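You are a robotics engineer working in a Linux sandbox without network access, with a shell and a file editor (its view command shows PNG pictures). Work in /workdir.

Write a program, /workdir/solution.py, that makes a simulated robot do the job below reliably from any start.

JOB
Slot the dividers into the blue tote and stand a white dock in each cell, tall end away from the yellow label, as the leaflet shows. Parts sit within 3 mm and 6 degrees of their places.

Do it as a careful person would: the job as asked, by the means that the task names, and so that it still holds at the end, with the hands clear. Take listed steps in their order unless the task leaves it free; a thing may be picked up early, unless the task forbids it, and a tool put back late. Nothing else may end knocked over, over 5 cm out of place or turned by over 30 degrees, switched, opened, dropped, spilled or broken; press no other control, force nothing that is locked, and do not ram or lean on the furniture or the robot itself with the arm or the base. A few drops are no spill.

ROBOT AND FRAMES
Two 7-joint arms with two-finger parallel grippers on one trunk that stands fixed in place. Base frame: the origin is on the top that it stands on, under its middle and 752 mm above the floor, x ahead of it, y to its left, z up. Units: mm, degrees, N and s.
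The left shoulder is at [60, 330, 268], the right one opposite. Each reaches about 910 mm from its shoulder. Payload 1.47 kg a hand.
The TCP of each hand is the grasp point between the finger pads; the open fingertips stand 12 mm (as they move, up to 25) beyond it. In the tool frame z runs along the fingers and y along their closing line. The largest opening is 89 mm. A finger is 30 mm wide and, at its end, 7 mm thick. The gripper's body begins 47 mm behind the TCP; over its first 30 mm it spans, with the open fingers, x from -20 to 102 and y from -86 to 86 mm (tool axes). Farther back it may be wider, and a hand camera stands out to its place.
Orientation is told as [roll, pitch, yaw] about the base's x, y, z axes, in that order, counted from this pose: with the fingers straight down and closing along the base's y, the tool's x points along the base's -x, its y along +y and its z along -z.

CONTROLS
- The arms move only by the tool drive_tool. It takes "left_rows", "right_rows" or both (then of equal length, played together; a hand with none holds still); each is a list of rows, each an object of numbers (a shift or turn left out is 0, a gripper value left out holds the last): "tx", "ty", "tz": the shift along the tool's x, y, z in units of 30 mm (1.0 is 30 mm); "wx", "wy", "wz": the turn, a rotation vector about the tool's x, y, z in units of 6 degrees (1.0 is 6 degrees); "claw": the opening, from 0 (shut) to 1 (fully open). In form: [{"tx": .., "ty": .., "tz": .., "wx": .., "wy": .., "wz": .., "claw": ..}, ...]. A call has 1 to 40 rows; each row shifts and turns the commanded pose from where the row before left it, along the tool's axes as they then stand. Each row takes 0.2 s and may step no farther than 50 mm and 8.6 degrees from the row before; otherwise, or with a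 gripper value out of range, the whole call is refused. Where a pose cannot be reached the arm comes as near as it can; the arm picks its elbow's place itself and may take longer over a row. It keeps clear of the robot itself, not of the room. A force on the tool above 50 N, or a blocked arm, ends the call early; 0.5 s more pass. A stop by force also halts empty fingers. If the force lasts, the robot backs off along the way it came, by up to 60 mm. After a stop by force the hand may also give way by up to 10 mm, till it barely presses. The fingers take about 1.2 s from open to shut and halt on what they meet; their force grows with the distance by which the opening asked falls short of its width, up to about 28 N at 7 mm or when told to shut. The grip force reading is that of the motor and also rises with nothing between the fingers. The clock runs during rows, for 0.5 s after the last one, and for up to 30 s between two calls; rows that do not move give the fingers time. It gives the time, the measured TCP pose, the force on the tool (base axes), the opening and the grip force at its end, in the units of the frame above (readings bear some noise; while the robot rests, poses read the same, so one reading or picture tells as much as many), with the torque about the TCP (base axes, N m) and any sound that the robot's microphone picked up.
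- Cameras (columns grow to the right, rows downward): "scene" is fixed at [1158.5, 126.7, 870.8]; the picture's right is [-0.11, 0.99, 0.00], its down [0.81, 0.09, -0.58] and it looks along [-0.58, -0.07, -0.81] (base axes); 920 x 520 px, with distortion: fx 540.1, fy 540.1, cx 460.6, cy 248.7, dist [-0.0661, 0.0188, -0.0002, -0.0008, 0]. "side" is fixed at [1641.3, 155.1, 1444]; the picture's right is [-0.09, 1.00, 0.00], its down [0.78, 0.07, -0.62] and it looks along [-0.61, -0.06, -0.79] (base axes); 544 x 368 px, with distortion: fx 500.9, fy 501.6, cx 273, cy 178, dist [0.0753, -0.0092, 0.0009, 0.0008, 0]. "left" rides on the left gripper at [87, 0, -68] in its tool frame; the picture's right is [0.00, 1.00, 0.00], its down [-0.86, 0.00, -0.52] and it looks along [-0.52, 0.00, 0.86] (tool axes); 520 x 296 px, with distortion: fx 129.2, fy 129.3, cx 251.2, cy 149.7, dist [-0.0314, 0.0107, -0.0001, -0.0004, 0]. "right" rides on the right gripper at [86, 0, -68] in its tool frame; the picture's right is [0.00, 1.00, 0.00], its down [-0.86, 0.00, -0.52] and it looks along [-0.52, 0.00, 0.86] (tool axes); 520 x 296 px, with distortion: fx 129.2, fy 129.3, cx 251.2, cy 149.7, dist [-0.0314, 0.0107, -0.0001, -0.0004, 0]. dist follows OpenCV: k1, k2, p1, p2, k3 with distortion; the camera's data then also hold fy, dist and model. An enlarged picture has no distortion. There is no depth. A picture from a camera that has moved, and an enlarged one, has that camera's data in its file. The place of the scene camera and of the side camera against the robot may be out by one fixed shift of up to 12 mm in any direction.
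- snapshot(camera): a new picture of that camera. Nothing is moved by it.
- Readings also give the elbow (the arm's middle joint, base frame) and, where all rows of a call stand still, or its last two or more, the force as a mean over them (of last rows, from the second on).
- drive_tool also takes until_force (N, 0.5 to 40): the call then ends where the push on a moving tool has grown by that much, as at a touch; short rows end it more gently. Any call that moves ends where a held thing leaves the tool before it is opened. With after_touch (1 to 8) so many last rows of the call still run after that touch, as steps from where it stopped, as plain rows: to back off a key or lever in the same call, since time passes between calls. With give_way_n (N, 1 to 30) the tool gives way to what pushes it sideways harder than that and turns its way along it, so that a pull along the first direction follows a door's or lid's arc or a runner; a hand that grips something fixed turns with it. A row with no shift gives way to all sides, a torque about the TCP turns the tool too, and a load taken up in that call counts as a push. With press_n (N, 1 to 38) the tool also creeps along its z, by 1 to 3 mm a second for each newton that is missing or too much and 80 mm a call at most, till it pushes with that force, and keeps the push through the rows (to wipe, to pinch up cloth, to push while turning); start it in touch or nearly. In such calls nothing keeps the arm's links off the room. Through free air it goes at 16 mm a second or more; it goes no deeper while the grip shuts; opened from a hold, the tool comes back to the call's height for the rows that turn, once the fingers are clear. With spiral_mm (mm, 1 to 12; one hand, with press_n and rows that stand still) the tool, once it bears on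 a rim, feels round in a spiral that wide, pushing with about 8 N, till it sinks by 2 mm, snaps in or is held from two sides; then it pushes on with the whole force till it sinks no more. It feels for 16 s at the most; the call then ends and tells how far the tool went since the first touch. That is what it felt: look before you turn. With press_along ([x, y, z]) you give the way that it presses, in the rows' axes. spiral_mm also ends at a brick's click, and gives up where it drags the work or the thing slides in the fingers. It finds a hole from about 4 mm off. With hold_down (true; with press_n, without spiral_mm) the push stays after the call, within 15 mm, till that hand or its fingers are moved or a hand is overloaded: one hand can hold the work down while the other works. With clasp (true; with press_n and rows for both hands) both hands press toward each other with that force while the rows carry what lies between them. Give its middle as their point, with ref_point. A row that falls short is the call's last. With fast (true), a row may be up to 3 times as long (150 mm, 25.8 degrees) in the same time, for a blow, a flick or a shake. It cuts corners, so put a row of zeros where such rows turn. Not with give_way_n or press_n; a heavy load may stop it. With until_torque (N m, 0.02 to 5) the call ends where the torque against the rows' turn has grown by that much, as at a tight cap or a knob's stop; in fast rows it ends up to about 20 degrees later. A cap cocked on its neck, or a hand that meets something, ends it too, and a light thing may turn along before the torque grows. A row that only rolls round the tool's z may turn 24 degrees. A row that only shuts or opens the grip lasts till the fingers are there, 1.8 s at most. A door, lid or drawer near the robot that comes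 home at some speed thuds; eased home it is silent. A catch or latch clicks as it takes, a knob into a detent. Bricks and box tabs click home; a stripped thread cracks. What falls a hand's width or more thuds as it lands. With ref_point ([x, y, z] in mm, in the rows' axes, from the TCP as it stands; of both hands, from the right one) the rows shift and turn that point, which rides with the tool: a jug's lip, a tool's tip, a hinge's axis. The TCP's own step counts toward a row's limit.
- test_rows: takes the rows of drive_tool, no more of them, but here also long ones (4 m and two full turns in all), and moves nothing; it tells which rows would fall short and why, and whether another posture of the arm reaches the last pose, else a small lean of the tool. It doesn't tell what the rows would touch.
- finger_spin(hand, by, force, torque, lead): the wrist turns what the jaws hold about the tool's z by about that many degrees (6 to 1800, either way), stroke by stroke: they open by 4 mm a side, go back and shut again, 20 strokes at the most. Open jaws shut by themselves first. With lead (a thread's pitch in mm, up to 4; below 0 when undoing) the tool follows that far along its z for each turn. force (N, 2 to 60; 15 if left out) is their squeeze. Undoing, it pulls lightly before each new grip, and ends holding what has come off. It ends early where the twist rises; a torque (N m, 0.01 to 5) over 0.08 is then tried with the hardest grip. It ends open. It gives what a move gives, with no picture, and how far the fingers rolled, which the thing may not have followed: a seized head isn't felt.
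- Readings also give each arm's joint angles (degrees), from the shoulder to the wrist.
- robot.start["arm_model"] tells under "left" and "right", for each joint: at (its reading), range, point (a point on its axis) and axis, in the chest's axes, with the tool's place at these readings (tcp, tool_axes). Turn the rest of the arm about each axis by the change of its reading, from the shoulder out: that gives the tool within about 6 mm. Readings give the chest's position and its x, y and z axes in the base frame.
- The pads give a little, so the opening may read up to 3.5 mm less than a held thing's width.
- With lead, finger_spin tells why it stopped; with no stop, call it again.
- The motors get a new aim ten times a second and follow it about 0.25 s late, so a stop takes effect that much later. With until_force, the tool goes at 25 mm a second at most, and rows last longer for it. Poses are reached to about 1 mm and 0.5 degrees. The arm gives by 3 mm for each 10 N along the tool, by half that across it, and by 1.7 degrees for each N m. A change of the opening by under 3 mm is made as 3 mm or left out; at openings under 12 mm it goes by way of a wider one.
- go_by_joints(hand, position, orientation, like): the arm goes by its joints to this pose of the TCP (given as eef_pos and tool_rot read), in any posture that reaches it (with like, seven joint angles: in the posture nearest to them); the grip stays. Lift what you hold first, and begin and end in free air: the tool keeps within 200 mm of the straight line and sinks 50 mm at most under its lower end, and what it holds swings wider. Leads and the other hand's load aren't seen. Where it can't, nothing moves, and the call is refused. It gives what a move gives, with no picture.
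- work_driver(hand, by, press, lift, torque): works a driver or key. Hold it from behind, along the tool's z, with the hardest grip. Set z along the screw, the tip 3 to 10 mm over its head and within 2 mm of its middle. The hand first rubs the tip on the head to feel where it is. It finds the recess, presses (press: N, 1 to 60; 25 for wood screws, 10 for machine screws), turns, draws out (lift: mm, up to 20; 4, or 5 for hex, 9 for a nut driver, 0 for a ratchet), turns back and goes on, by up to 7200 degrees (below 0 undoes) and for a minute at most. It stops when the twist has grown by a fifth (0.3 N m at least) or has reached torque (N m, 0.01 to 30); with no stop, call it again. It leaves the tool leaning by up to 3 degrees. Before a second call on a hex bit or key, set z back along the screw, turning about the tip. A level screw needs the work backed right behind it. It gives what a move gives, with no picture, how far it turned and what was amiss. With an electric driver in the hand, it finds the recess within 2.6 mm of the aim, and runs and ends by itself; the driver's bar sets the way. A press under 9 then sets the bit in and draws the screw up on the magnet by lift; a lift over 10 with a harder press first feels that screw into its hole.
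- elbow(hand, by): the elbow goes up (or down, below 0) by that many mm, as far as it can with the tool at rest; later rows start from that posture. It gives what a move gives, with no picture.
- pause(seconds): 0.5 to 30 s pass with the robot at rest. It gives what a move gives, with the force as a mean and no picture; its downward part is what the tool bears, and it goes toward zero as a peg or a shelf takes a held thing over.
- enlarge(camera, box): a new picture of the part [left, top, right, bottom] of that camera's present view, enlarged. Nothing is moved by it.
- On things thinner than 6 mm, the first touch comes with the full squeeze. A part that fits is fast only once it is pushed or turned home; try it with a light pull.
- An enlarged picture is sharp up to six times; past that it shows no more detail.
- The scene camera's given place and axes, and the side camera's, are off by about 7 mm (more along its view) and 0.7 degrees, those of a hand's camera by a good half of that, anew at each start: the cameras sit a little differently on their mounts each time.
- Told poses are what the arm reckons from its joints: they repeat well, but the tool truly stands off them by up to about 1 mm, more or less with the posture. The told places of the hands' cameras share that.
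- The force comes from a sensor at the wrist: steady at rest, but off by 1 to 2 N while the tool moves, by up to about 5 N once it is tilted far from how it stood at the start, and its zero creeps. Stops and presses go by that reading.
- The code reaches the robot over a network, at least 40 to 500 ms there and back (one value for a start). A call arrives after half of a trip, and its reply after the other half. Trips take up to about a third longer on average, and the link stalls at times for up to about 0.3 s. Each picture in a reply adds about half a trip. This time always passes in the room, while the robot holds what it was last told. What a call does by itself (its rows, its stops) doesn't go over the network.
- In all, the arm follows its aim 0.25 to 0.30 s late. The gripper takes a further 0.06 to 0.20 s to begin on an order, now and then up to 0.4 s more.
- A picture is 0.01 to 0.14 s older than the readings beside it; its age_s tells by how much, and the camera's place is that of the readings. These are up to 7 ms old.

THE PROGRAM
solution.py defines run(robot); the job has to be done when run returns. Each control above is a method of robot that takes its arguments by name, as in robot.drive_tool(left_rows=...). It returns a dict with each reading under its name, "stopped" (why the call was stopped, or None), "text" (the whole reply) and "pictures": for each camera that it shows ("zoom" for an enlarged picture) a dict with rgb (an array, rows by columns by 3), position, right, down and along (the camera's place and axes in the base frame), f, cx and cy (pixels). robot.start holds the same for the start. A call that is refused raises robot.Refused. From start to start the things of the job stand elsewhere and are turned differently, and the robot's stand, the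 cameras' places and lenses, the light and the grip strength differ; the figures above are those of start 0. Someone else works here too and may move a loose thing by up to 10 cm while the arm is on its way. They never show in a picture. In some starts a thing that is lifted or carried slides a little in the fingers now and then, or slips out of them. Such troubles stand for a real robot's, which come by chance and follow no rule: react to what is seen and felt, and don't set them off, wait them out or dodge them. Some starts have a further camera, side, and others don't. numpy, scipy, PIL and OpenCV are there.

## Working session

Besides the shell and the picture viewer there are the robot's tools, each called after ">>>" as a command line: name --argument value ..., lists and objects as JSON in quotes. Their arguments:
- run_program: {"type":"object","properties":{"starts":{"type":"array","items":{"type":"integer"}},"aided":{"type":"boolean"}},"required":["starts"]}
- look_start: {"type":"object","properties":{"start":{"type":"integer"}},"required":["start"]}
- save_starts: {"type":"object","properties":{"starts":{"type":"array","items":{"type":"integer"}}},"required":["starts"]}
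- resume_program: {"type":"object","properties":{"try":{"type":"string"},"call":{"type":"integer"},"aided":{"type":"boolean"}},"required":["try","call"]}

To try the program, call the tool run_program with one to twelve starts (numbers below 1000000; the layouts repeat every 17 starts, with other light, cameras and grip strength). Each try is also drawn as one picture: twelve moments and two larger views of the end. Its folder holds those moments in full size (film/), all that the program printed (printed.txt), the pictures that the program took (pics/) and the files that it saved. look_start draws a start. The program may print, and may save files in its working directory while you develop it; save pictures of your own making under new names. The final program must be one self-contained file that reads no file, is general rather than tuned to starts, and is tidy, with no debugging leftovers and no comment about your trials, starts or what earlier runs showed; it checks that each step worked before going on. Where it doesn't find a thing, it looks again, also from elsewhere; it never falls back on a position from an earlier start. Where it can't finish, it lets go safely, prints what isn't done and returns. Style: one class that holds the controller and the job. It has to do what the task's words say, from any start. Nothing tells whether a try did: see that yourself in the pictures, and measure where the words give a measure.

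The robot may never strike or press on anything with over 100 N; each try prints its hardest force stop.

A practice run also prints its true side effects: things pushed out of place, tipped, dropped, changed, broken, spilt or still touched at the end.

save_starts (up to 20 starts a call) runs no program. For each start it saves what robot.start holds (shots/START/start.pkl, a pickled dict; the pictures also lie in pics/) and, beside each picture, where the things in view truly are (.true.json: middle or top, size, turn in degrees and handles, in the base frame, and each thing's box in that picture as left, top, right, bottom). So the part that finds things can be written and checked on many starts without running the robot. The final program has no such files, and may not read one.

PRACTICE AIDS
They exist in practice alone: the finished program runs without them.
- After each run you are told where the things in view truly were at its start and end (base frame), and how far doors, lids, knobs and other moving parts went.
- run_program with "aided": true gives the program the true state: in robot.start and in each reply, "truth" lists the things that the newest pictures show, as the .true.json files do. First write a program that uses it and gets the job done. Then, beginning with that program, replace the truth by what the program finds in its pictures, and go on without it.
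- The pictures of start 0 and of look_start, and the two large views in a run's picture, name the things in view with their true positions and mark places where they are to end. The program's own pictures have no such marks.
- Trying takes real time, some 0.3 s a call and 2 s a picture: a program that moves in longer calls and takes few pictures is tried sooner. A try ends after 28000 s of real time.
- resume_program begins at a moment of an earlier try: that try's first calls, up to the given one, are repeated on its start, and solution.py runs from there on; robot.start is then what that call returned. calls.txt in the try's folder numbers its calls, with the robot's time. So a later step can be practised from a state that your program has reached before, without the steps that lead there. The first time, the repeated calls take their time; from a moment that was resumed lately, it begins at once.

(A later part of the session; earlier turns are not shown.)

>>> run_program --starts '[248,249,250,251,252,253,254,255,256,257]' --aided true

```text
start 248: the program ran to its end; ended at 831 s after 353 calls; force stops 0; side effects: none; picture: runs/035_start248/film.png
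truly, at the start (base frame, mm): long divider middle [270.0, 98.0, 25.0], turned 41.0 degrees; long divider middle [245.0, 127.0, 25.0], turned 41.0 degrees; long divider middle [220.0, 156.0, 25.0], turned 41.0 degrees; cross divider middle [633.0, 413.0, 25.0], turned 41.0 degrees; cross divider middle [608.0, 442.0, 25.0], turned 41.0 degrees; white charging dock middle [428.0, 28.0, 32.0], turned 45.0 degrees; white charging dock middle [367.0, -24.0, 32.0], turned 41.0 degrees; white charging dock middle [313.0, -71.0, 32.0], turned 44.0 degrees; white charging dock middle [370.0, 95.0, 32.0], turned 45.0 degrees; white charging dock middle [312.0, 45.0, 32.0], turned 42.0 degrees; white charging dock middle [254.0, -5.0, 32.0], turned 38.0 degrees; white charging dock middle [663.0, 238.0, 32.0], turned 28.0 degrees; white charging dock middle [737.0, 298.0, 32.0], turned 44.0 degrees; white charging dock middle [803.0, 336.0, 32.0], turned -124.0 degrees; white charging dock middle [623.0, 315.0, 32.0], turned 44.0 degrees; white charging dock middle [679.0, 364.0, 32.0], turned 39.0 degrees
truly, at the end (base frame, mm): long divider middle [434.0, 155.0, 24.0], turned 127.0 degrees; long divider middle [494.0, 207.0, 29.0], turned 131.0 degrees; long divider middle [533.0, 241.0, 29.0], turned 131.0 degrees; cross divider middle [451.0, 178.0, 29.0], turned 131.0 degrees; cross divider middle [608.0, 442.0, 25.0], turned 41.0 degrees; white charging dock middle [428.0, 28.0, 32.0], turned 45.0 degrees; white charging dock middle [367.0, -24.0, 32.0], turned 41.0 degrees; white charging dock middle [313.0, -71.0, 32.0], turned 44.0 degrees; white charging dock middle [370.0, 95.0, 32.0], turned 45.0 degrees; white charging dock middle [312.0, 45.0, 32.0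], turned 42.0 degrees; white charging dock middle [254.0, -5.0, 32.0], turned 38.0 degrees; white charging dock middle [663.0, 238.0, 32.0], turned 28.0 degrees; white charging dock middle [737.0, 298.0, 32.0], turned 44.0 degrees; white charging dock middle [803.0, 336.0, 32.0], turned -124.0 degrees; white charging dock middle [623.0, 315.0, 32.0], turned 44.0 degrees; white charging dock middle [679.0, 364.0, 32.0], turned 39.0 degrees

start 249: the program ran to its end; ended at 1678 s after 1035 calls; force stops 0; side effects: none; picture: runs/035_start249/film.png
truly, at the start (base frame, mm): long divider middle [381.0, 61.0, 24.0], turned 47.0 degrees; long divider middle [353.0, 86.0, 24.0], turned 47.0 degrees; long divider middle [325.0, 112.0, 24.0], turned 47.0 degrees; cross divider middle [708.0, 411.0, 24.0], turned 47.0 degrees; cross divider middle [680.0, 437.0, 24.0], turned 47.0 degrees; white charging dock middle [544.0, 7.0, 31.0], turned 51.0 degrees; white charging dock middle [495.0, -69.0, 31.0], turned 52.0 degrees; white charging dock middle [428.0, -157.0, 29.0], turned -40.0 degrees; white charging dock middle [480.0, 67.0, 31.0], turned 51.0 degrees; white charging dock middle [428.0, 11.0, 31.0], turned 48.0 degrees; white charging dock middle [368.0, -30.0, 31.0], turned -112.0 degrees; white charging dock middle [810.0, 233.0, 31.0], turned 59.0 degrees; white charging dock middle [825.0, 307.0, 31.0], turned 50.0 degrees; white charging dock middle [878.0, 364.0, 31.0], turned 51.0 degrees; white charging dock middle [709.0, 312.0, 31.0], turned 50.0 degrees; white charging dock middle [760.0, 367.0, 31.0], turned 45.0 degrees
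truly, at the end (base frame, mm): long divider middle [555.0, 155.0, 28.0], turned 137.0 degrees; long divider middle [590.0, 192.0, 28.0], turned 137.0 degrees; long divider middle [625.0, 230.0, 28.0], turned 137.0 degrees; cross divider middle [617.0, 167.0, 28.0], turned 47.0 degrees; cross divider middle [563.0, 217.0, 28.0], turned 47.0 degrees; white charging dock middle [573.0, 173.0, 35.0], turned 47.0 degrees; white charging dock middle [537.0, 135.0, 35.0], turned 47.0 degrees; white charging dock middle [484.0, 185.0, 35.0], turned 46.0 degrees; white charging dock middle [589.0, 300.0, 35.0], turned 48.0 degrees; white charging dock middle [554.0, 261.0, 35.0], turned 47.0 degrees; white charging dock middle [518.0, 224.0, 35.0], turned 47.0 degrees; white charging dock middle [590.0, 86.0, 35.0], turned 48.0 degrees; white charging dock middle [626.0, 123.0, 35.0], turned 47.0 degrees; white charging dock middle [696.0, 200.0, 35.0], turned 48.0 degrees; white charging dock middle [608.0, 212.0, 35.0], turned 47.0 degrees; white charging dock middle [643.0, 249.0, 35.0], turned 48.0 degrees

start 250: the program ran to its end; ended at 959 s after 608 calls; force stops 0; side effects: none; picture: runs/035_start250/film.png
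truly, at the start (base frame, mm): long divider middle [341.0, 96.0, 18.0], turned 45.0 degrees; long divider middle [315.0, 123.0, 18.0], turned 45.0 degrees; long divider middle [288.0, 150.0, 18.0], turned 45.0 degrees; cross divider middle [684.0, 433.0, 18.0], turned 45.0 degrees; cross divider middle [657.0, 460.0, 18.0], turned 45.0 degrees; white charging dock middle [452.0, 90.0, 25.0], turned -3.0 degrees; white charging dock middle [446.0, -20.0, 25.0], turned 44.0 degrees; white charging dock middle [390.0, -104.0, 25.0], turned -154.0 degrees; white charging dock middle [227.0, 159.0, 16.0], turned 135.0 degrees; white charging dock middle [386.0, 45.0, 25.0], turned 46.0 degrees; white charging dock middle [343.0, -27.0, 25.0], turned -46.0 degrees; white charging dock middle [743.0, 240.0, 25.0], turned 44.0 degrees; white charging dock middle [795.0, 324.0, 25.0], turned 48.0 degrees; white charging dock middle [851.0, 378.0, 25.0], turned 49.0 degrees; white charging dock middle [680.0, 334.0, 25.0], turned 48.0 degrees; white charging dock middle [734.0, 386.0, 25.0], turned 42.0 degrees
truly, at the end (base frame, mm): long divider middle [521.0, 182.0, 22.0], turned 135.0 degrees; long divider middle [558.0, 218.0, 22.0], turned 135.0 degrees; long divider middle [595.0, 254.0, 22.0], turned 135.0 degrees; cross divider middle [584.0, 191.0, 22.0], turned 45.0 degrees; cross divider middle [532.0, 244.0, 22.0], turned 45.0 degrees; white charging dock middle [502.0, 164.0, 29.0], turned 46.0 degrees; white charging dock middle [540.0, 201.0, 29.0], turned 44.0 degrees; white charging dock middle [489.0, 252.0, 29.0], turned 45.0 degrees; white charging dock middle [450.0, 217.0, 29.0], turned 45.0 degrees; white charging dock middle [562.0, 324.0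, 29.0], turned 44.0 degrees; white charging dock middle [524.0, 289.0, 29.0], turned 44.0 degrees; white charging dock middle [554.0, 112.0, 29.0], turned 46.0 degrees; white charging dock middle [591.0, 146.0, 29.0], turned 45.0 degrees; white charging dock middle [664.0, 221.0, 29.0], turned 44.0 degrees; white charging dock middle [576.0, 237.0, 29.0], turned 43.0 degrees; white charging dock middle [613.0, 272.0, 29.0], turned 44.0 degrees

start 251: the program ran to its end; ended at 1459 s after 761 calls; force stops 0; side effects: none; picture: runs/035_start251/film.png
truly, at the start (base frame, mm): long divider middle [319.0, 116.0, 24.0], turned 43.0 degrees; long divider middle [293.0, 144.0, 24.0], turned 43.0 degrees; long divider middle [268.0, 172.0, 24.0], turned 43.0 degrees; cross divider middle [673.0, 440.0, 24.0], turned 43.0 degrees; cross divider middle [647.0, 468.0, 24.0], turned 43.0 degrees; white charging dock middle [494.0, 64.0, 31.0], turned 31.0 degrees; white charging dock middle [419.0, -4.0, 31.0], turned 42.0 degrees; white charging dock middle [347.0, -89.0, 31.0], turned -100.0 degrees; white charging dock middle [418.0, 115.0, 31.0], turned 46.0 degrees; white charging dock middle [362.0, 63.0, 31.0], turned 44.0 degrees; white charging dock middle [281.0, 5.0, 31.0], turned -7.0 degrees; white charging dock middle [724.0, 276.0, 31.0], turned 43.0 degrees; white charging dock middle [781.0, 328.0, 31.0], turned 46.0 degrees; white charging dock middle [805.0, 447.0, 31.0], turned 99.0 degrees; white charging dock middle [649.0, 337.0, 31.0], turned -162.0 degrees; white charging dock middle [721.0, 392.0, 31.0], turned 40.0 degrees
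truly, at the end (base frame, mm): long divider middle [501.0, 195.0, 28.0], turned 132.0 degrees; long divider middle [538.0, 230.0, 28.0], turned 132.0 degrees; long divider middle [576.0, 265.0, 28.0], turned 133.0 degrees; cross divider middle [563.0, 203.0, 28.0], turned 43.0 degrees; cross divider middle [513.0, 257.0, 28.0], turned 43.0 degrees; white charging dock middle [520.0, 215.0, 35.0], turned 44.0 degrees; white charging dock middle [482.0, 178.0, 35.0], turned 42.0 degrees; white charging dock middle [431.0, 233.0, 35.0], turned 42.0 degrees; white charging dock middle [546.0, 337.0, 35.0], turned 43.0 degrees; white charging dock middle [508.0, 302.0, 35.0], turned 44.0 degrees; white charging dock middle [470.0, 269.0, 35.0], turned 41.0 degrees; white charging dock middle [569.0, 159.0, 35.0], turned 41.0 degrees; white charging dock middle [608.0, 195.0, 35.0], turned 43.0 degrees; white charging dock middle [644.0, 229.0, 35.0], turned 43.0 degrees; white charging dock middle [558.0, 247.0, 35.0], turned 43.0 degrees; white charging dock middle [531.0, 124.0, 35.0], turned 43.0 degrees

start 252: the program ran to its end; ended at 1890 s after 994 calls; force stops 0; side effects: none; picture: runs/035_start252/film.png
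truly, at the start (base frame, mm): long divider middle [343.0, 140.0, 17.0], turned 50.0 degrees; long divider middle [314.0, 165.0, 17.0], turned 50.0 degrees; long divider middle [285.0, 189.0, 17.0], turned 50.0 degrees; cross divider middle [654.0, 506.0, 17.0], turned 50.0 degrees; cross divider middle [625.0, 531.0, 17.0], turned 50.0 degrees; white charging dock middle [535.0, 66.0, 25.0], turned 107.0 degrees; white charging dock middle [336.0, 26.0, 25.0], turned 83.0 degrees; white charging dock middle [401.0, -64.0, 24.0], turned 167.0 degrees; white charging dock middle [423.0, 169.0, 25.0], turned 138.0 degrees; white charging dock middle [393.0, 93.0, 25.0], turned 51.0 degrees; white charging dock middle [233.0, 196.0, 16.0], turned -38.0 degrees; white charging dock middle [785.0, 305.0, 21.0], turned 24.0 degrees; white charging dock middle [775.0, 408.0, 25.0], turned 53.0 degrees; white charging dock middle [826.0, 467.0, 25.0], turned 54.0 degrees; white charging dock middle [659.0, 407.0, 25.0], turned 53.0 degrees; white charging dock middle [708.0, 464.0, 25.0], turned 48.0 degrees
truly, at the end (base frame, mm): long divider middle [515.0, 242.0, 21.0], turned 140.0 degrees; long divider middle [548.0, 282.0, 21.0], turned 140.0 degrees; long divider middle [582.0, 321.0, 21.0], turned 140.0 degrees; cross divider middle [576.0, 258.0, 21.0], turned 49.0 degrees; cross divider middle [520.0, 305.0, 21.0], turned 50.0 degrees; white charging dock middle [542.0, 388.0, 29.0], turned 49.0 degrees; white charging dock middle [598.0, 339.0, 29.0], turned 49.0 degrees; white charging dock middle [509.0, 351.0, 29.0], turned 49.0 degrees; white charging dock middle [565.0, 302.0, 29.0], turned 50.0 degrees; white charging dock middle [475.0, 310.0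, 29.0], turned 48.0 degrees; white charging dock middle [443.0, 271.0, 29.0], turned 50.0 degrees; white charging dock middle [553.0, 177.0, 29.0], turned 51.0 degrees; white charging dock middle [587.0, 215.0, 29.0], turned 48.0 degrees; white charging dock middle [654.0, 295.0, 29.0], turned 48.0 degrees; white charging dock middle [498.0, 224.0, 29.0], turned 49.0 degrees; white charging dock middle [530.0, 263.0, 29.0], turned 49.0 degrees

start 253: the program ran to its end; ended at 1289 s after 767 calls; force stops 0; side effects: none; picture: runs/035_start253/film.png
truly, at the start (base frame, mm): long divider middle [347.0, 96.0, 25.0], turned 43.0 degrees; long divider middle [321.0, 124.0, 25.0], turned 43.0 degrees; long divider middle [295.0, 152.0, 25.0], turned 43.0 degrees; cross divider middle [700.0, 420.0, 25.0], turned 43.0 degrees; cross divider middle [675.0, 448.0, 25.0], turned 43.0 degrees; white charging dock middle [522.0, -3.0, 31.0], turned 58.0 degrees; white charging dock middle [447.0, -23.0, 32.0], turned 42.0 degrees; white charging dock middle [390.0, -103.0, 31.0], turned -40.0 degrees; white charging dock middle [197.0, 124.0, 23.0], turned -55.0 degrees; white charging dock middle [418.0, 84.0, 32.0], turned -138.0 degrees; white charging dock middle [318.0, -10.0, 32.0], turned -26.0 degrees; white charging dock middle [752.0, 256.0, 32.0], turned 43.0 degrees; white charging dock middle [808.0, 308.0, 32.0], turned 46.0 degrees; white charging dock middle [823.0, 430.0, 32.0], turned 51.0 degrees; white charging dock middle [693.0, 322.0, 32.0], turned 46.0 degrees; white charging dock middle [749.0, 372.0, 32.0], turned 40.0 degrees
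truly, at the end (base frame, mm): long divider middle [529.0, 175.0, 29.0], turned 133.0 degrees; long divider middle [567.0, 210.0, 29.0], turned 133.0 degrees; long divider middle [605.0, 245.0, 29.0], turned 132.0 degrees; cross divider middle [592.0, 184.0, 29.0], turned 43.0 degrees; cross divider middle [543.0, 237.0, 29.0], turned 42.0 degrees; white charging dock middle [599.0, 139.0, 36.0], turned 43.0 degrees; white charging dock middle [510.0, 159.0, 36.0], turned 42.0 degrees; white charging dock middle [498.0, 248.0, 36.0], turned 43.0 degrees; white charging dock middle [459.0, 212.0, 36.0], turned 43.0 degrees; white charging dock middle [575.0, 317.0, 36.0], turned 42.0 degrees; white charging dock middle [536.0, 281.0, 36.0], turned 42.0 degrees; white charging dock middle [560.0, 104.0, 36.0], turned 42.0 degrees; white charging dock middle [636.0, 173.0, 36.0], turned 42.0 degrees; white charging dock middle [673.0, 209.0, 36.0], turned 43.0 degrees; white charging dock middle [548.0, 192.0, 36.0], turned 42.0 degrees; white charging dock middle [624.0, 263.0, 36.0], turned 44.0 degrees

start 254: the program ran to its end; ended at 1218 s after 760 calls; force stops 0; side effects: none; picture: runs/035_start254/film.png
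truly, at the start (base frame, mm): long divider middle [477.0, -132.0, 16.0], turned 94.0 degrees; long divider middle [439.0, -134.0, 16.0], turned 94.0 degrees; long divider middle [401.0, -137.0, 16.0], turned 94.0 degrees; cross divider middle [444.0, 347.0, 16.0], turned 94.0 degrees; cross divider middle [406.0, 344.0, 16.0], turned 94.0 degrees; white charging dock middle [627.0, -48.0, 23.0], turned 98.0 degrees; white charging dock middle [633.0, -128.0, 23.0], turned 94.0 degrees; white charging dock middle [674.0, -232.0, 23.0], turned -43.0 degrees; white charging dock middle [540.0, -55.0, 23.0], turned 98.0 degrees; white charging dock middle [545.0, -131.0, 23.0], turned 95.0 degrees; white charging dock middle [550.0, -207.0, 23.0], turned 91.0 degrees; white charging dock middle [626.0, 289.0, 23.0], turned -74.0 degrees; white charging dock middle [667.0, 380.0, 19.0], turned 96.0 degrees; white charging dock middle [594.0, 470.0, 23.0], turned 52.0 degrees; white charging dock middle [496.0, 281.0, 23.0], turned -87.0 degrees; white charging dock middle [557.0, 363.0, 23.0], turned -4.0 degrees
truly, at the end (base frame, mm): long divider middle [528.0, 60.0, 20.0], turned -176.0 degrees; long divider middle [524.0, 111.0, 20.0], turned -176.0 degrees; long divider middle [520.0, 162.0, 20.0], turned 4.0 degrees; cross divider middle [561.0, 114.0, 20.0], turned 94.0 degrees; cross divider middle [488.0, 109.0, 20.0], turned 94.0 degrees; white charging dock middle [592.0, 193.0, 27.0], turned 95.0 degrees; white charging dock middle [603.0, 38.0, 27.0], turned 94.0 degrees; white charging dock middle [596.0, 142.0, 27.0], turned 94.0 degrees; white charging dock middle [523.0, 138.0, 27.0], turned 94.0 degrees; white charging dock middle [530.0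, 35.0, 27.0], turned 94.0 degrees; white charging dock middle [445.0, 183.0, 27.0], turned 94.0 degrees; white charging dock middle [518.0, 188.0, 27.0], turned 95.0 degrees; white charging dock middle [600.0, 91.0, 27.0], turned 93.0 degrees; white charging dock middle [525.0, 85.0, 27.0], turned 95.0 degrees; white charging dock middle [452.0, 80.0, 27.0], turned 93.0 degrees; white charging dock middle [448.0, 132.0, 27.0], turned 94.0 degrees

start 255: the program ran to its end; ended at 1735 s after 1076 calls; force stops 0; side effects: none; picture: runs/035_start255/film.png
truly, at the start (base frame, mm): long divider middle [318.0, 38.0, 26.0], turned 38.0 degrees; long divider middle [295.0, 68.0, 26.0], turned 38.0 degrees; long divider middle [271.0, 98.0, 26.0], turned 38.0 degrees; cross divider middle [695.0, 335.0, 26.0], turned 38.0 degrees; cross divider middle [671.0, 365.0, 26.0], turned 38.0 degrees; white charging dock middle [472.0, -39.0, 33.0], turned 43.0 degrees; white charging dock middle [410.0, -89.0, 33.0], turned 38.0 degrees; white charging dock middle [353.0, -134.0, 33.0], turned 42.0 degrees; white charging dock middle [417.0, 30.0, 33.0], turned 42.0 degrees; white charging dock middle [357.0, -18.0, 33.0], turned 40.0 degrees; white charging dock middle [306.0, -55.0, 33.0], turned 34.0 degrees; white charging dock middle [788.0, 116.0, 29.0], turned -122.0 degrees; white charging dock middle [829.0, 196.0, 33.0], turned 180.0 degrees; white charging dock middle [893.0, 266.0, 33.0], turned 12.0 degrees; white charging dock middle [680.0, 237.0, 33.0], turned 42.0 degrees; white charging dock middle [739.0, 284.0, 33.0], turned 36.0 degrees
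truly, at the end (base frame, mm): long divider middle [504.0, 104.0, 30.0], turned 128.0 degrees; long divider middle [545.0, 137.0, 30.0], turned 128.0 degrees; long divider middle [585.0, 168.0, 30.0], turned 128.0 degrees; cross divider middle [568.0, 108.0, 30.0], turned 38.0 degrees; cross divider middle [522.0, 166.0, 30.0], turned 38.0 degrees; white charging dock middle [484.0, 88.0, 37.0], turned 39.0 degrees; white charging dock middle [481.0, 180.0, 37.0], turned 39.0 degrees; white charging dock middle [605.0, 184.0, 37.0], turned 38.0 degrees; white charging dock middle [561.0, 242.0, 37.0], turned 38.0 degrees; white charging dock middle [520.0, 210.0, 37.0], turned 39.0 degrees; white charging dock middle [439.0, 147.0, 37.0], turned 40.0 degrees; white charging dock middle [530.0, 32.0, 37.0], turned 40.0 degrees; white charging dock middle [612.0, 94.0, 37.0], turned 38.0 degrees; white charging dock middle [651.0, 127.0, 37.0], turned 39.0 degrees; white charging dock middle [526.0, 120.0, 37.0], turned 39.0 degrees; white charging dock middle [565.0, 153.0, 37.0], turned 39.0 degrees

start 256: the program ran to its end; ended at 1694 s after 933 calls; force stops 0; side effects: none; picture: runs/035_start256/film.png
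truly, at the start (base frame, mm): long divider middle [313.0, 102.0, 19.0], turned 44.0 degrees; long divider middle [287.0, 129.0, 19.0], turned 44.0 degrees; long divider middle [260.0, 156.0, 19.0], turned 44.0 degrees; cross divider middle [657.0, 437.0, 19.0], turned 44.0 degrees; cross divider middle [631.0, 464.0, 19.0], turned 44.0 degrees; white charging dock middle [474.0, 41.0, 26.0], turned 49.0 degrees; white charging dock middle [417.0, -15.0, 26.0], turned 44.0 degrees; white charging dock middle [386.0, -89.0, 26.0], turned 91.0 degrees; white charging dock middle [413.0, 104.0, 26.0], turned 48.0 degrees; white charging dock middle [358.0, 51.0, 26.0], turned 46.0 degrees; white charging dock middle [303.0, -3.0, 26.0], turned 42.0 degrees; white charging dock middle [748.0, 231.0, 24.0], turned -149.0 degrees; white charging dock middle [768.0, 327.0, 26.0], turned 47.0 degrees; white charging dock middle [814.0, 416.0, 26.0], turned -58.0 degrees; white charging dock middle [676.0, 298.0, 26.0], turned 129.0 degrees; white charging dock middle [707.0, 390.0, 26.0], turned 42.0 degrees
truly, at the end (base frame, mm): long divider middle [493.0, 186.0, 23.0], turned 134.0 degrees; long divider middle [530.0, 222.0, 23.0], turned 134.0 degrees; long divider middle [567.0, 258.0, 23.0], turned 134.0 degrees; cross divider middle [556.0, 196.0, 23.0], turned 44.0 degrees; cross divider middle [505.0, 248.0, 23.0], turned 44.0 degrees; white charging dock middle [475.0, 169.0, 30.0], turned 44.0 degrees; white charging dock middle [535.0, 330.0, 30.0], turned 45.0 degrees; white charging dock middle [527.0, 116.0, 30.0], turned 45.0 degrees; white charging dock middle [497.0, 292.0, 30.0], turned 44.0 degrees; white charging dock middle [460.0, 257.0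, 30.0], turned 44.0 degrees; white charging dock middle [423.0, 221.0, 30.0], turned 44.0 degrees; white charging dock middle [562.0, 151.0, 30.0], turned 44.0 degrees; white charging dock middle [600.0, 187.0, 30.0], turned 44.0 degrees; white charging dock middle [636.0, 224.0, 30.0], turned 45.0 degrees; white charging dock middle [510.0, 205.0, 30.0], turned 44.0 degrees; white charging dock middle [584.0, 277.0, 30.0], turned 44.0 degrees

start 257: the program ran to its end; ended at 1146 s after 624 calls; force stops 0; side effects: none; picture: runs/035_start257/film.png
truly, at the start (base frame, mm): long divider middle [363.0, 131.0, 25.0], turned 47.0 degrees; long divider middle [335.0, 157.0, 25.0], turned 47.0 degrees; long divider middle [307.0, 184.0, 25.0], turned 47.0 degrees; cross divider middle [692.0, 481.0, 25.0], turned 47.0 degrees; cross divider middle [664.0, 507.0, 25.0], turned 47.0 degrees; white charging dock middle [549.0, 50.0, 31.0], turned 40.0 degrees; white charging dock middle [472.0, 20.0, 32.0], turned 46.0 degrees; white charging dock middle [422.0, -33.0, 32.0], turned 50.0 degrees; white charging dock middle [462.0, 138.0, 32.0], turned 50.0 degrees; white charging dock middle [401.0, 88.0, 32.0], turned -170.0 degrees; white charging dock middle [357.0, 27.0, 32.0], turned 44.0 degrees; white charging dock middle [755.0, 321.0, 32.0], turned 48.0 degrees; white charging dock middle [808.0, 376.0, 32.0], turned 50.0 degrees; white charging dock middle [861.0, 433.0, 32.0], turned 51.0 degrees; white charging dock middle [692.0, 382.0, 32.0], turned 50.0 degrees; white charging dock middle [743.0, 436.0, 32.0], turned 45.0 degrees
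truly, at the end (base frame, mm): long divider middle [539.0, 225.0, 29.0], turned 137.0 degrees; long divider middle [574.0, 263.0, 29.0], turned 137.0 degrees; long divider middle [609.0, 301.0, 29.0], turned 137.0 degrees; cross divider middle [601.0, 237.0, 29.0], turned 47.0 degrees; cross divider middle [547.0, 288.0, 29.0], turned 47.0 degrees; white charging dock middle [520.0, 207.0, 36.0], turned 47.0 degrees; white charging dock middle [574.0, 368.0, 36.0], turned 47.0 degrees; white charging dock middle [492.0, 89.0, 28.0], turned -127.0 degrees; white charging dock middle [538.0, 332.0, 36.0], turned 48.0 degrees; white charging dock middle [502.0, 295.0, 36.0], turned 46.0 degrees; white charging dock middle [468.0, 256.0, 36.0], turned 47.0 degrees; white charging dock middle [591.0, 280.0, 36.0], turned 46.0 degrees; white charging dock middle [808.0, 376.0, 32.0], turned 50.0 degrees; white charging dock middle [861.0, 433.0, 32.0], turned 51.0 degrees; white charging dock middle [556.0, 243.0, 36.0], turned 47.0 degrees; white charging dock middle [743.0, 436.0, 32.0], turned 45.0 degrees
```

```bash
cd /workdir; python3 dg.py 035 2>&1 | cut -c1-220 | head -70
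```

```text
== 248 L10 AssertionError calls 353 t 829.6 real 2531 cpu 882 rss 226
  53 DROP !long:slipped_out. S <181 > P69:34/6 P96:2/44 OK
  162 DROP !long:slipped_out. S <230 > !long:can_be_taken. S s s ?dock !long:can_be_taken. S ?long ?dock s ?cross P234:2/0 OK
  262 !cross:is_not_where S ?cross <649 -79 -1 16 86 52 -51 5 21 90 180> !cross:can_be_taken S ?cross s s ?dock !cross:can_be_taken S ?dock s s s ?cross !cross:can_be_taken
== 249 L11 The tote is packed. calls 1035 t 1678.3 real 2789 cpu 577 rss 226
  51 DROP !long:slipped_out. S <145 > P67:34/7 P95:2/46 OK
  162 DROP !long:slipped_out. S <202 > P178:2/50 OK
  247 DROP !cross:slipped_out. S <293 > P263:34/4 P291:2/44 OK
  372 DROP !dock:slipped_out. S <358 > P389:39/35 P418:35/0 OK
  487 DROP !dock:slipped_out. S <418 > P503:44/13 !dock:slipped_out. S <459 > P526:44/11 P553:39/35 P588:35/0 OK
  663 !dock:slipped_out. S <520 > P677:35/0 OK
  713 DROP !dock:slipped_out. S <562 > P729:35/17 OK
  820 DROP !dock:slipped_out. S <609 > P836:35/0 OK
  872 DROP !dock:slipped_out. S ?dock <657 > P888:61/21 P917:61/39 P949:35/0 OK
  988 DROP !dock:slipped_out. S <705 > P1006:35/30 OK
== 250 L12 The tote is packed. calls 608 t 959.1 real 1830 cpu 337 rss 230
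  74 DROP !long:slipped_out. S ?long <182 > !long:can_be_taken. S s s ?dock P123:34/0 P152:2/44 OK
== 251 L13 The tote is packed. calls 761 t 1457.3 real 2046 cpu 284 rss 234
  51 DROP !long:slipped_out. S <142 > P68:34/19 P95:2/44 OK
  163 DROP !long:slipped_out. S <197 > P179:2/46 OK
  219 DROP !cross:slipped_out. S <251 > P235:2/14 OK
  384 !dock:slipped_out. S <308 > P399:35/0 OK
  576 DROP !dock:slipped_out. S <382 > P593:35/16 OK
  696 DROP !dock:slipped_out. S <428 > P712:35/0 OK
== 252 L14 The tote is packed. calls 994 t 1887.5 real 2775 cpu 466 rss 229
  106 DROP !long:slipped_out. S <147 > P122:34/31 P149:2/46 OK
  216 DROP !cross:slipped_out. S <245 > P232:34/2 P260:2/44 OK
  303 DROP !dock:slipped_out. S <290 > P322:35/33 OK
  353 DROP !dock:slipped_out. S <333 > P369:35/0 OK
  405 DROP !dock:slipped_out. S <376 > P421:35/4 OK
  462 DROP !dock:slipped_out. S <429 > P478:61/21 P507:35/0 OK
  616 !dock:stands_anothe P620:61/39 REFUSED !dock:did_not_stay_ S <501 > P671:35/0 OK
  875 DROP !dock:slipped_out. S ?dock <571 > P891:35/0 OK
  928 DROP !dock:slipped_out. S <608 > P945:35/15 OK
== 253 L15 The tote is packed. calls 767 t 1287.2 real 2064 cpu 329 rss 233
  161 DROP !cross:slipped_out. S <160 > P177:34/13 P206:2/45 !cross:could_not_be S <251 > P231:2/45 stuck OK
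  280 !dock:could_not_be_ S <293 > P305:35/0 OK
  464 DROP !dock:slipped_out. S <366 > P480:35/15 OK
== 254 L16 The tote is packed. calls 760 t 1217.6 real 1997 cpu 317 rss 227
  54 DROP !long:slipped_out. S <178 > P73:34/0 P101:2/46 OK
  197 DROP !cross:slipped_out. S <269 > P214:2/12 OK
  277 DROP !dock:slipped_out. S ?dock <308 > P293:35/0 OK
  449 DROP !dock:slipped_out. S <381 > P466:39/49 P497:35/0 OK
  593 !dock:slipped_out. S <441 > P608:35/20 OK
== 255 L0 The tote is packed. calls 1076 t 1734.9 real 2610 cpu 483 rss 227
  53 DROP !long:slipped_out. S <144 > P69:34/16 P92:2/45 OK
  245 DROP !dock:slipped_out. S <201 > P261:35/0 stuck stuck stuck !dock:would_not_go_ S <251 > P364:35/0 OK
  408 DROP !dock:slipped_out. S <303 > P424:61/9 P452:35/0 OK
  495 DROP !dock:slipped_out. S <351 > P511:39/35 P542:35/0 OK
  635 DROP !dock:slipped_out. S <416 > P652:35/44 OK
  690 DROP !dock:slipped_out. S <452 > P707:35/0 OK
  734 REFUSED P763:35/0 OK
  802 DROP !dock:slipped_out. S <501 > P820:35/0 OK
  957 DROP !dock:slipped_out. S <563 > P973:61/24 P1001:61/54 P1032:35/0 OK
== 256 L1 The tote is packed. calls 933 t 1692.6 real 2567 cpu 495 rss 226
  74 DROP !long:slipped_out. S <148 > P90:34/20 P123:2/44 OK
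  185 DROP !cross:slipped_out. S ?cross <208 184 76 38 -0 167> P201:2/13 stuck stuck stuck !cross:would_not_go S <263 > P276:2/13 OK
  340 DROP !dock:slipped_out. S <307 > P356:35/0 OK
  447 DROP !dock:slipped_out. S <362 > P463:39/5 !dock:stands_anothe P466:39/4 !dock:stands_anothe P469:39/10 P496:39/35 P528:35/0 OK
  568 DROP !dock:slipped_out. S <424 > P584:35/2 OK
  762 !the_right_arm_fell S <500 > P792:35/8 OK
  872 DROP !dock:slipped_out. S <542 > P888:35/0 OK
== 257 L2 AssertionError calls 624 t 1144.9 real 2337 cpu 632 rss 227
  140 DROP !cross:slipped_out. S <156 > P156:2/0 OK
  226 DROP !dock:slipped_out. S <209 > P242:61/14 P276:35/0 OK
  340 DROP !dock:slipped_out. S <269 > P357:35/40 OK
  393 DROP !dock:slipped_out. S ?dock <316 -182 -59 21 -173 174> P409:35/0 OK
  523 !dock:is_not_where_ S ?dock <383 -182 -57 21 -174 174> P545:39/20 !dock:is_not_where_ S ?dock <423 -182 -57 21 -174 174> P563:39/17 !dock:is_not_where_ S <465 -182 -57 21 -174 174> s s s s s
```

```bash
cd /workdir && cat dl.sh; tail -40 runs/035_start248/log.txt | cut -c1-230; echo; tail -50 runs/035_start257/log.txt | cut -c1-230
```

```text
#!/bin/sh
# dl.sh RUN START [lines] : log from the first drop on, compact
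f=runs/$1_start$2/log.txt; echo "===== $2"; awk '/DROP|Setback/{p=1} p' $f | grep -v "^  File\|^    [a-z^~]\|^   *\^\|  opening\|lower True\|  other\|Traceback" | sed 's/  */ /g; s/\[ /[/g; s/ \]/]/g; s/ divider//; s/ t [0-9.]* real.*//' | head -${3:-22} | cut -c1-170
  adopt dock 0.69 [242.8  -4.   23.5  -0.    0.   -3. ] ERR [-0.6  0.2  0. ] yaw -1.0 tilt 0/0
  adopt dock 0.68 [242.9 -91.9  23.6   0.   -0.    2.4] ERR [-1.   0.1  0. ] yaw -0.5 tilt 0/0
  adopt dock 0.67 [319.9  -4.1  23.6  -0.    0.    0.3] ERR [76.5  0.1  0. ] yaw 2.4 tilt 0/0
SURVEY 327 [-250.   10.    0.] False real 2452
    anchor left station [ 1.1 -1.5  0.3 -0.1  0.   0. ] 0.43 [119]
  adopt dock 0.66 [-319.    -4.5   23.5    0.     0.    -2.9] ERR [ 0.4 -0.9  0. ] yaw 0.1 tilt 0/0
  adopt dock 0.65 [-243.4   -4.2   23.5    0.     0.     0.2] ERR [-0.5 -0.3  0. ] yaw -0.8 tilt 0/0
  adopt dock 0.64 [-246.2  -92.3   23.5   -0.     0.    -1.3] ERR [ 0.4 -0.3  0. ] yaw -1.3 tilt 0/0
  adopt dock 0.64 [-318.1  -92.4   23.5    0.    -0.     3.6] ERR [ 0.2 -0.3  0. ] yaw 0.6 tilt 0/0
  adopt dock 0.62 [-167.   -92.2   23.5   -0.     0.     3.6] ERR [-0.5  0.7  0. ] yaw -0.4 tilt 0/0
  adopt dock 0.61 [-167.3   -4.2   23.5   -0.     0.     3.2] ERR [-1.   0.1  0. ] yaw -0.8 tilt 0/0
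  LOST 901 [('long ', [-79.0, -1.0, 16.0, 86.0], 52), ('cross', [-51.0, 5.0, 21.0, 90.0], 180)]
SURVEY 336 [250.  10.   0.] False real 2480
  forget dock [167.3  -4.   23.5  -0.    0.    2. ]
  adopt dock 0.60 [167.4  -4.1  23.6   0.   -0.    1. ] ERR [-1.6  0.2  0. ] yaw -2.0 tilt 0/0
  LOST 945 [('long ', [-79.0, -1.0, 16.0, 86.0], 52), ('cross', [-51.0, 5.0, 21.0, 90.0], 180)]
SURVEY 345 [   0. -110.   -0.] False real 2496
  adopt cross divider 0.58 [-91.5  -6.   11.3  -1.3  -1.5  86. ] ERR [-40.8 -11.2  -9.2] yaw -4.0 tilt 2/180
  other cross divider 0.52 [-89.2  30.7  11.   -0.9  -1.   86.1]
  other cross divider 0.48 [-93.8 -33.3  10.8  -0.4  -0.5  86.1]
  LOST 962 [('long ', [-79.0, -1.0, 16.0, 86.0], 52), ('cross', [-51.0, 5.0, 21.0, 90.0], 180)]
Setback: no cross divider can be taken.
Traceback (most recent call last):
  File "solution.py", line 1496, in run
    try: d.run()
         ~~~~~^^
  File "solution.py", line 1393, in run
    self.pack()
    ~~~~~~~~~^^
  File "solution.py", line 1374, in pack
    self.find_parts(hints)
    ~~~~~~~~~~~~~~~^^^^^^^
  File "solution.py", line 1101, in find_parts
    faint += self.survey(point, thorough)
             ~~~~~~~~~~~^^^^^^^^^^^^^^^^^
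  File "solution.py", line 1472, in survey
    s.surveys += 1; assert s.surveys <= MAX_SURVEYS
                           ^^^^^^^^^^^^^^^^^^^^^^^^
AssertionError
END calls 353 t 829.6 real 2531 cpu 882 rss 226

Setback: a dock is not where it was.
SURVEY 548 [-53.4  87.6 153. ] True real 1948
    anchor left station [ 0.2 -3.4 -0.3 -0.  -0.   0.1] 0.59 [203]
    anchor left station [-2.  -0.7 -1.6  0.2  0.1  0. ] 0.61 [204]
    anchor left station [-2.1 -3.5 -1.2 -0.1  0.3  0. ] 0.54 [205]
  adopt dock 0.51 [  77.8   67.9   64.4   -4.5 -172.4  -21.2] ERR [-0.1 -5.4 35.8] yaw 177.7 tilt 165/0
  LOST 423 [('white', [-182.0, -57.0, 21.0, -174.0], 174)]
PICK 563 dock left cost -11.2 0.0 0.0 [  77.8   67.9   64.4   -4.5 -172.4  -21.2] -> [-245.    90.    30.8   66.9] lean 17 w 39 t 987.6 real 2140 cpu 556 rss 227
  fit 424 pick dock 0.29 alt 0.21 moved [ 1.3 -0.8  0.   0.   0.  -0.5] ERR [-1.5 -6.2 35.8] yaw 178.2 tilt 165/0
  forget dock [  77.8   67.9   64.4   -4.5 -172.4  -21.2]
Setback: a dock is not where it was.
SURVEY 566 [ 88.5  91.2 154.5] True real 2158
    anchor left station [-0.1 -2.5 -0.7 -0.1 -0.1 -0. ] 0.61 [210]
    anchor left station [-2.2 -0.3 -1.5  0.2 -0.   0.1] 0.57 [211]
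    anchor left station [-2.2 -2.8 -0.1 -0.1  0.3  0. ] 0.57 [212]
  LOST 465 [('white', [-182.0, -57.0, 21.0, -174.0], 174)]
SURVEY 581 [-250.   10.    0.] False real 2258
    anchor left station [ 1.7 -3.1 -0.4 -0.2 -0.1  0.1] 0.51 [216]
  LOST 498 [('white', [-182.0, -57.0, 21.0, -174.0], 174)]
SURVEY 590 [250.  10.   0.] False real 2286
    anchor left station [-2.   0.8 -0.3  0.1  0.1  0.1] 0.51 [220]
  LOST 527 [('white', [-182.0, -57.0, 21.0, -174.0], 174)]
SURVEY 599 [  -0. -110.    0.] False real 2300
    anchor left station [ 0.9 -2.2 -1.8 -0.  -0.1  0.1] 0.59 [224]
  LOST 549 [('white', [-182.0, -57.0, 21.0, -174.0], 174)]
SURVEY 607 [ -0. 130.   0.] False real 2310
    anchor left station [ 0.1 -3.4 -0.3  0.  -0.1  0. ] 0.60 [228]
    anchor left station [-2.5 -0.9 -1.8  0.3 -0.   0. ] 0.62 [229]
  LOST 574 [('white', [-182.0, -57.0, 21.0, -174.0], 174)]
SURVEY 615 [-330. -110.    0.] False real 2323
    anchor right station [ 2.3 -0.2 -0.  -0.  -0.   0.2] 0.54 [232]
  LOST 607 [('white', [-182.0, -57.0, 21.0, -174.0], 174)]
Traceback (most recent call last):
  File "solution.py", line 1496, in run
    try: d.run()
         ~~~~~^^
  File "solution.py", line 1393, in run
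    self.pack()
    ~~~~~~~~~^^
  File "solution.py", line 1374, in pack
    self.find_parts(hints)
    ~~~~~~~~~~~~~~~^^^^^^^
  File "solution.py", line 1101, in find_parts
    faint += self.survey(point, thorough)
             ~~~~~~~~~~~^^^^^^^^^^^^^^^^^
  File "solution.py", line 1472, in survey
    s.surveys += 1; assert s.surveys <= MAX_SURVEYS
                           ^^^^^^^^^^^^^^^^^^^^^^^^
AssertionError
END calls 624 t 1144.9 real 2337 cpu 632 rss 227
```

```bash
cd /workdir && awk '/DROP 393/{p=1} p' runs/035_start257/log.txt | grep -v "anchor\|opening\|lower True" | head -48 | cut -c1-200; cat t58.py; echo; awk '/DROP 162/{p=1} p' runs/035_start248/log.txt | grep -v "anchor\|opening\|lower True\|adopt dock" | head -40 | cut -c1-200
```

```text
  DROP 393
  forget dock [-319.4  -89.7   23.5    0.    -0.     3.4]
Setback: a dock slipped out.
SURVEY 395 [-37.7  -5.9 129.9] True real 1236
  adopt dock 0.43 [-186.8  -55.5   25.4    6.6  -79.3    6.7] ERR [-4.9  3.3  4.7] yaw 177.7 tilt 80/174
  LOST 316 [('white', [-182.0, -59.0, 21.0, -173.0], 174)]
PICK 409 dock left cost -2.0 0.0 1.0 [-246.2  -92.2   23.6   -0.     0.    -0.5] -> [77.1 73.4 32.5  0. ] lean 0 w 35 t 701.5 real 1440 cpu 317 rss 227
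  fit 317 pick dock 0.76 alt 0.42 moved [-0.8  2.3 -0.1  0.  -0.   0.4] ERR [-1.1  0.1 -1.1] yaw 0.8 tilt 0/0
  fit 319 line_up dock 0.52 moved [ 0.4 -1.5  2.4  0.3 -0.3 -0.3] ERR [-0.1 -2.  -0.1] yaw -0.4 tilt 0/0
  fit 320 line_up dock 0.47 moved [-0.4  0.2 -0.3  0.1 -0.4 -0.2] ERR [ 0.1 -1.2 -0.3] yaw -0.1 tilt 1/0
  fit 321 put dock 0.78 alt 0.33 moved [-0.4 -1.1 -5.  -0.  -0.  -0.7] ERR [-1.9 -1.7 -1.1] yaw -0.8 tilt 0/0
  SEATED [76.7 72.3 27.5 -0.  -0.  -0.7]
PICK 436 dock right cost -2.0 0.0 1.0 [-172.8 -130.9   23.4    1.     0.5   -4.8] -> [-77.1   0.   32.5   0. ] lean 1 w 35 t 769.6 real 1496 cpu 318 rss 227
  fit 323 pick dock 0.69 alt 0.38 moved [-0.3  1.2 -0.   0.  -0.   0.9] ERR [-0.  -1.2 -0.2] yaw 1.0 tilt 1/2
  fit 325 line_up dock 0.59 moved [-1.2 -0.9  0.7  0.8 -0.2 -0.4] ERR [-1.3 -2.2 -0.7] yaw 0.6 tilt 1/1
  fit 326 line_up dock 0.58 moved [ 0.1  0.2  0.7  0.3 -0.  -0.4] ERR [-1.  -1.6 -0.4] yaw 0.3 tilt 0/0
  fit 327 put dock 0.75 alt 0.27 moved [-0.2  0.1 -5.  -0.  -0.   0.5] ERR [-0.7 -2.7 -1.1] yaw 0.4 tilt 0/0
  SEATED [-77.3   0.1  27.5  -0.   -0.    0.5]
PICK 466 dock left cost 1.8 6.0 0.0 [168.5  -4.3  23.6   0.   -0.    4.3] -> [-25.7   0.   32.5   0. ] lean 15 w 35 t 813.4 real 1540 cpu 320 rss 227
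  fit 329 pick dock 0.73 alt 0.49 moved [-0.7  0.3 -0.1 -0.  -0.  -1.1] ERR [-0.9 -0.8 -1.1] yaw 0.0 tilt 0/0
  fit 331 line_up dock 0.61 moved [ 0.  -0.7  1.4 -0.1 -0.1 -0. ] ERR [-0.7 -1.1 -0.2] yaw 0.1 tilt 0/0
  fit 332 line_up dock 0.61 moved [-0.3 -0.2  0.1  0.1 -0.2 -0.1] ERR [ 0.2 -1.9 -0.2] yaw 0.0 tilt 0/0
  fit 333 put dock 0.77 alt 0.30 moved [-0.1 -0.2 -5.  -0.  -0.  -0.1] ERR [-0.1 -1.2 -1.1] yaw -0.2 tilt 0/0
  SEATED [-25.8  -0.2  27.5  -0.   -0.   -0.1]
PICK 496 dock left cost 16.0 26.1 0.0 [166.1 -92.1  23.6   0.   -0.    0.7] -> [25.7  0.  32.5  0. ] lean 30 w 35 t 857.8 real 1583 cpu 322 rss 227
  fit 335 pick dock 0.74 alt 0.49 moved [ 0.6  0.1 -0.1  0.  -0.   0. ] ERR [-0.5 -1.1 -1.1] yaw -0.4 tilt 0/0
  fit 337 line_up dock 0.60 moved [-0.2 -0.6  2.9 -0.  -0.6 -0. ] ERR [-0.2 -1.8  0.5] yaw -0.1 tilt 1/0
  fit 338 line_up dock 0.61 moved [ 0.   0.2 -0.3 -0.2 -0.2 -0.1] ERR [-0.6 -1.7  0.5] yaw -0.3 tilt 0/1
  fit 339 put dock 0.83 alt 0.32 moved [-1.2 -0.2 -5.  -0.   0.  -1.4] ERR [-0.7 -1.  -1.1] yaw -0.5 tilt 0/0
  SEATED [24.5 -0.2 27.5 -0.   0.  -1.4]
PICK 523 dock right cost -9.2 0.0 0.0 [-186.8  -55.5   25.4    6.6  -79.3    6.7] -> [-245.   -95.    23.5   90. ] lean 20 w 61 t 894.5 real 1631 cpu 328 rss 227
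  fit 341 pick dock 0.21 alt 0.17 moved [ 0.   1.7  0.1 -1.1  0.  -0. ] ERR [-5.3  3.6  4.8] yaw 178.6 tilt 80/174
  forget dock [-186.8  -55.5   25.4    6.6  -79.3    6.7]
Setback: a dock is not where it was.
SURVEY 529 [-213.1  -60.4  109. ] True real 1641
  adopt dock 0.51 [ -75.5   67.6   64.2   -3.2 -163.8  -23.7] ERR [ 0.8 -6.6 35.5] yaw 179.8 tilt 158/0
  LOST 383 [('white', [-182.0, -57.0, 21.0, -174.0], 174)]
PICK 545 dock left cost -11.0 0.0 0.0 [ -75.5   67.6   64.2   -3.2 -163.8  -23.7] -> [-245.    90.    30.8   66.9] lean 20 w 39 t 933.8 real 1932 cpu 437 rss 227
  fit 384 pick dock 0.27 alt 0.12 moved [-3.  -0.3 -0.  -0.  -0.   1. ] ERR [ 3.7 -6.9 34.7] yaw 178.9 tilt 158/0
  forget dock [ -75.5   67.6   64.2   -3.2 -163.8  -23.7]
Setback: a dock is not where it was.
SURVEY 548 [-53.4  87.6 153. ] True real 1948
  adopt dock 0.51 [  77.8   67.9   64.4   -4.5 -172.4  -21.2] ERR [-0.1 -5.4 35.8] yaw 177.7 tilt 165/0
  LOST 423 [('white', [-182.0, -57.0, 21.0, -174.0], 174)]
PICK 563 dock left cost -11.2 0.0 0.0 [  77.8   67.9   64.4   -4.5 -172.4  -21.2] -> [-245.    90.    30.8   66.9] lean 17 w 39 t 987.6 real 2140 cpu 556 rss 227
  fit 424 pick dock 0.29 alt 0.21 moved [ 1.3 -0.8  0.   0.   0.  -0.5] ERR [-1.5 -6.2 35.8] yaw 178.2 tilt 165/0
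  forget dock [  77.8   67.9   64.4   -4.5 -172.4  -21.2]
Setback: a dock is not where it was.
"""crops of hunts: python3 t58.py RUN start:rec:u,v ..."""
from dv import *
ims=[]
for a in sys.argv[2:]:
    s,i,uv=a.split(':'); rec,V=load(f'{sys.argv[1]}_start{s}'); r=rec[int(i)]; c=placed(r['tote'],np.array([[*map(float,uv.split(',')),20]]))[0]
    ims+=[crop(V[k],c,(),130,310) for k in (r['views']*4)[:4]]
mont(ims,'v/a.png',4,1)

  DROP 162
  forget long divider [-239.6   64.5   17.    -0.    -0.     0. ]
Setback: a long divider slipped out.
SURVEY 164 [-28.8   0.8 117.3] True real 634
  adopt long divider 0.87 [-79.6  -0.9  16.4 -38.9 -36.4  80.2] ERR [-1.   0.2  0.9] yaw -0.0 tilt 49/52
  LOST 230 []
Setback: no long divider can be taken.
SURVEY 178 [-29.   -9.2 220. ] True real 860
  adopt long divider 0.87 [-79.6  -0.9  16.4 -38.9 -36.5  80.2] ERR [-1.   0.1  0.9] yaw -0.0 tilt 49/52
SURVEY 193 [-250.   10.    0.] False real 1237
SURVEY 202 [250.  10.   0.] False real 1268
  adopt cross divider 0.65 [240.1 102.1  17.    0.   -0.    0.1] ERR [-0.9  0.8  0.5] yaw 0.1 tilt 0/180
  adopt cross divider 0.65 [240.1  64.1  17.    0.   -0.    0.1] ERR [-0.7  1.1  0.5] yaw 0.1 tilt 0/180
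  LOST 437 []
Setback: no long divider can be taken.
SURVEY 211 [239.9  10.3 220.1] True real 1298
  adopt long divider 0.58 [232.   64.   17.    0.    0.    0.1] ERR [179.5  65.2  -3.5] yaw -89.9 tilt 0/0
  other long divider 0.57 [232.4 102.1  17.    0.   -0.    0. ]
  other long divider 0.57 [232.4 102.1  17.    0.    0.    0. ]
  adopt cross divider 0.66 [240.  102.2  17.    0.   -0.    0. ] ERR [-1.   0.9  0.5] yaw 0.0 tilt 0/180
SURVEY 225 [-250.   10.    0.] False real 1845
  adopt cross divider 0.51 [-85.8   4.5  20.3   0.2   0.9  86.5] ERR [-326.6  -58.5    3.8] yaw 86.6 tilt 1/180
  LOST 597 [('long ', [-79.0, -1.0, 16.0, 86.0], 52), ('cross', [241.0, 63.0, 17.0, -0.0], 180)]
PICK 234 long divider left cost -2.0 3.4 0.0 [232.   64.   17.    0.    0.    0.1] -> [-51.4   0.   21.   90. ] lean 0 w 2.4 t 514.0 real 1883 cpu 543 rss 226
  fit 598 pick long divider 0.52 alt 0.52 moved [-1.1 -0.5 -0.  -0.  -0.  -0. ] ERR [178.4  64.7  -3.5] yaw -90.0 tilt 0/0
  fit 599 line_up long divider 0.40 moved [ 2.4 -0.   0.9  0.   0.5  0.2] ERR [27.   3.8 50.2] yaw 4.1 tilt 0/52
  fit 600 line_up long divider 0.38 moved [ 0.  -0.2  0.1 -0.   0.1  0.1] ERR [27.1  1.2 48.4] yaw 4.2 tilt 0/52
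  fit 601 put long divider 0.58 alt 0.58 moved [-2.8 -0.4 -0.  -0.   0.  -0.2] ERR [27.6 -1.8  5.4] yaw 3.9 tilt 0/52
  SEATED [-51.   -2.8  21.   -0.    0.   89.8]
PICK 262 cross divider left cost 18.8 17.9 0.0 [-85.8   4.5  20.3   0.2   0.9  86.5] -> [ 0.  36.7 21.  -0. ] lean 1 w 2.4 t 563.6 real 1928 cpu 544 rss 226
  fit 602 pick cross divider 0.18 alt 0.18 moved [-0.1  5.2  0.6 -0.6 -0.5 -0.5] ERR [-40.3  -0.5   0.5] yaw -4.0 tilt 0/180
  forget cross divider [-85.8   4.5  20.3   0.2   0.9  86.5]
Setback: a cross divider is not where it was.
SURVEY 265 [-80.1  82.2 113.1] True real 1931
  adopt cross divider 0.68 [-81.4   7.9   4.2  53.7  49.   75.9] ERR [-30.7   2.7 -16.4] yaw -3.9 tilt 67/180
  other cross divider 0.59 [-80.6 -15.7  16.2 101.1  94.5  42.8]
  LOST 649 [('long ', [-79.0, -1.0, 16.0, 86.0], 52), ('cross', [-51.0, 5.0, 21.0, 90.0], 180)]
Setback: no cross divider can be taken.
SURVEY 280 [-80.6  72.2 219.6] True real 2055
  adopt cross divider 0.70 [-81.2   7.7   3.1  51.8  47.1  76.8] ERR [-30.5   2.5 -17.4] yaw -3.9 tilt 64/180
```

```bash
cd /workdir && rm -f v/a.png; python3 t58.py 035 257:383:-182,-57 257:316:-182,-57 248:230:-70,0
```

```text
(no output)
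```

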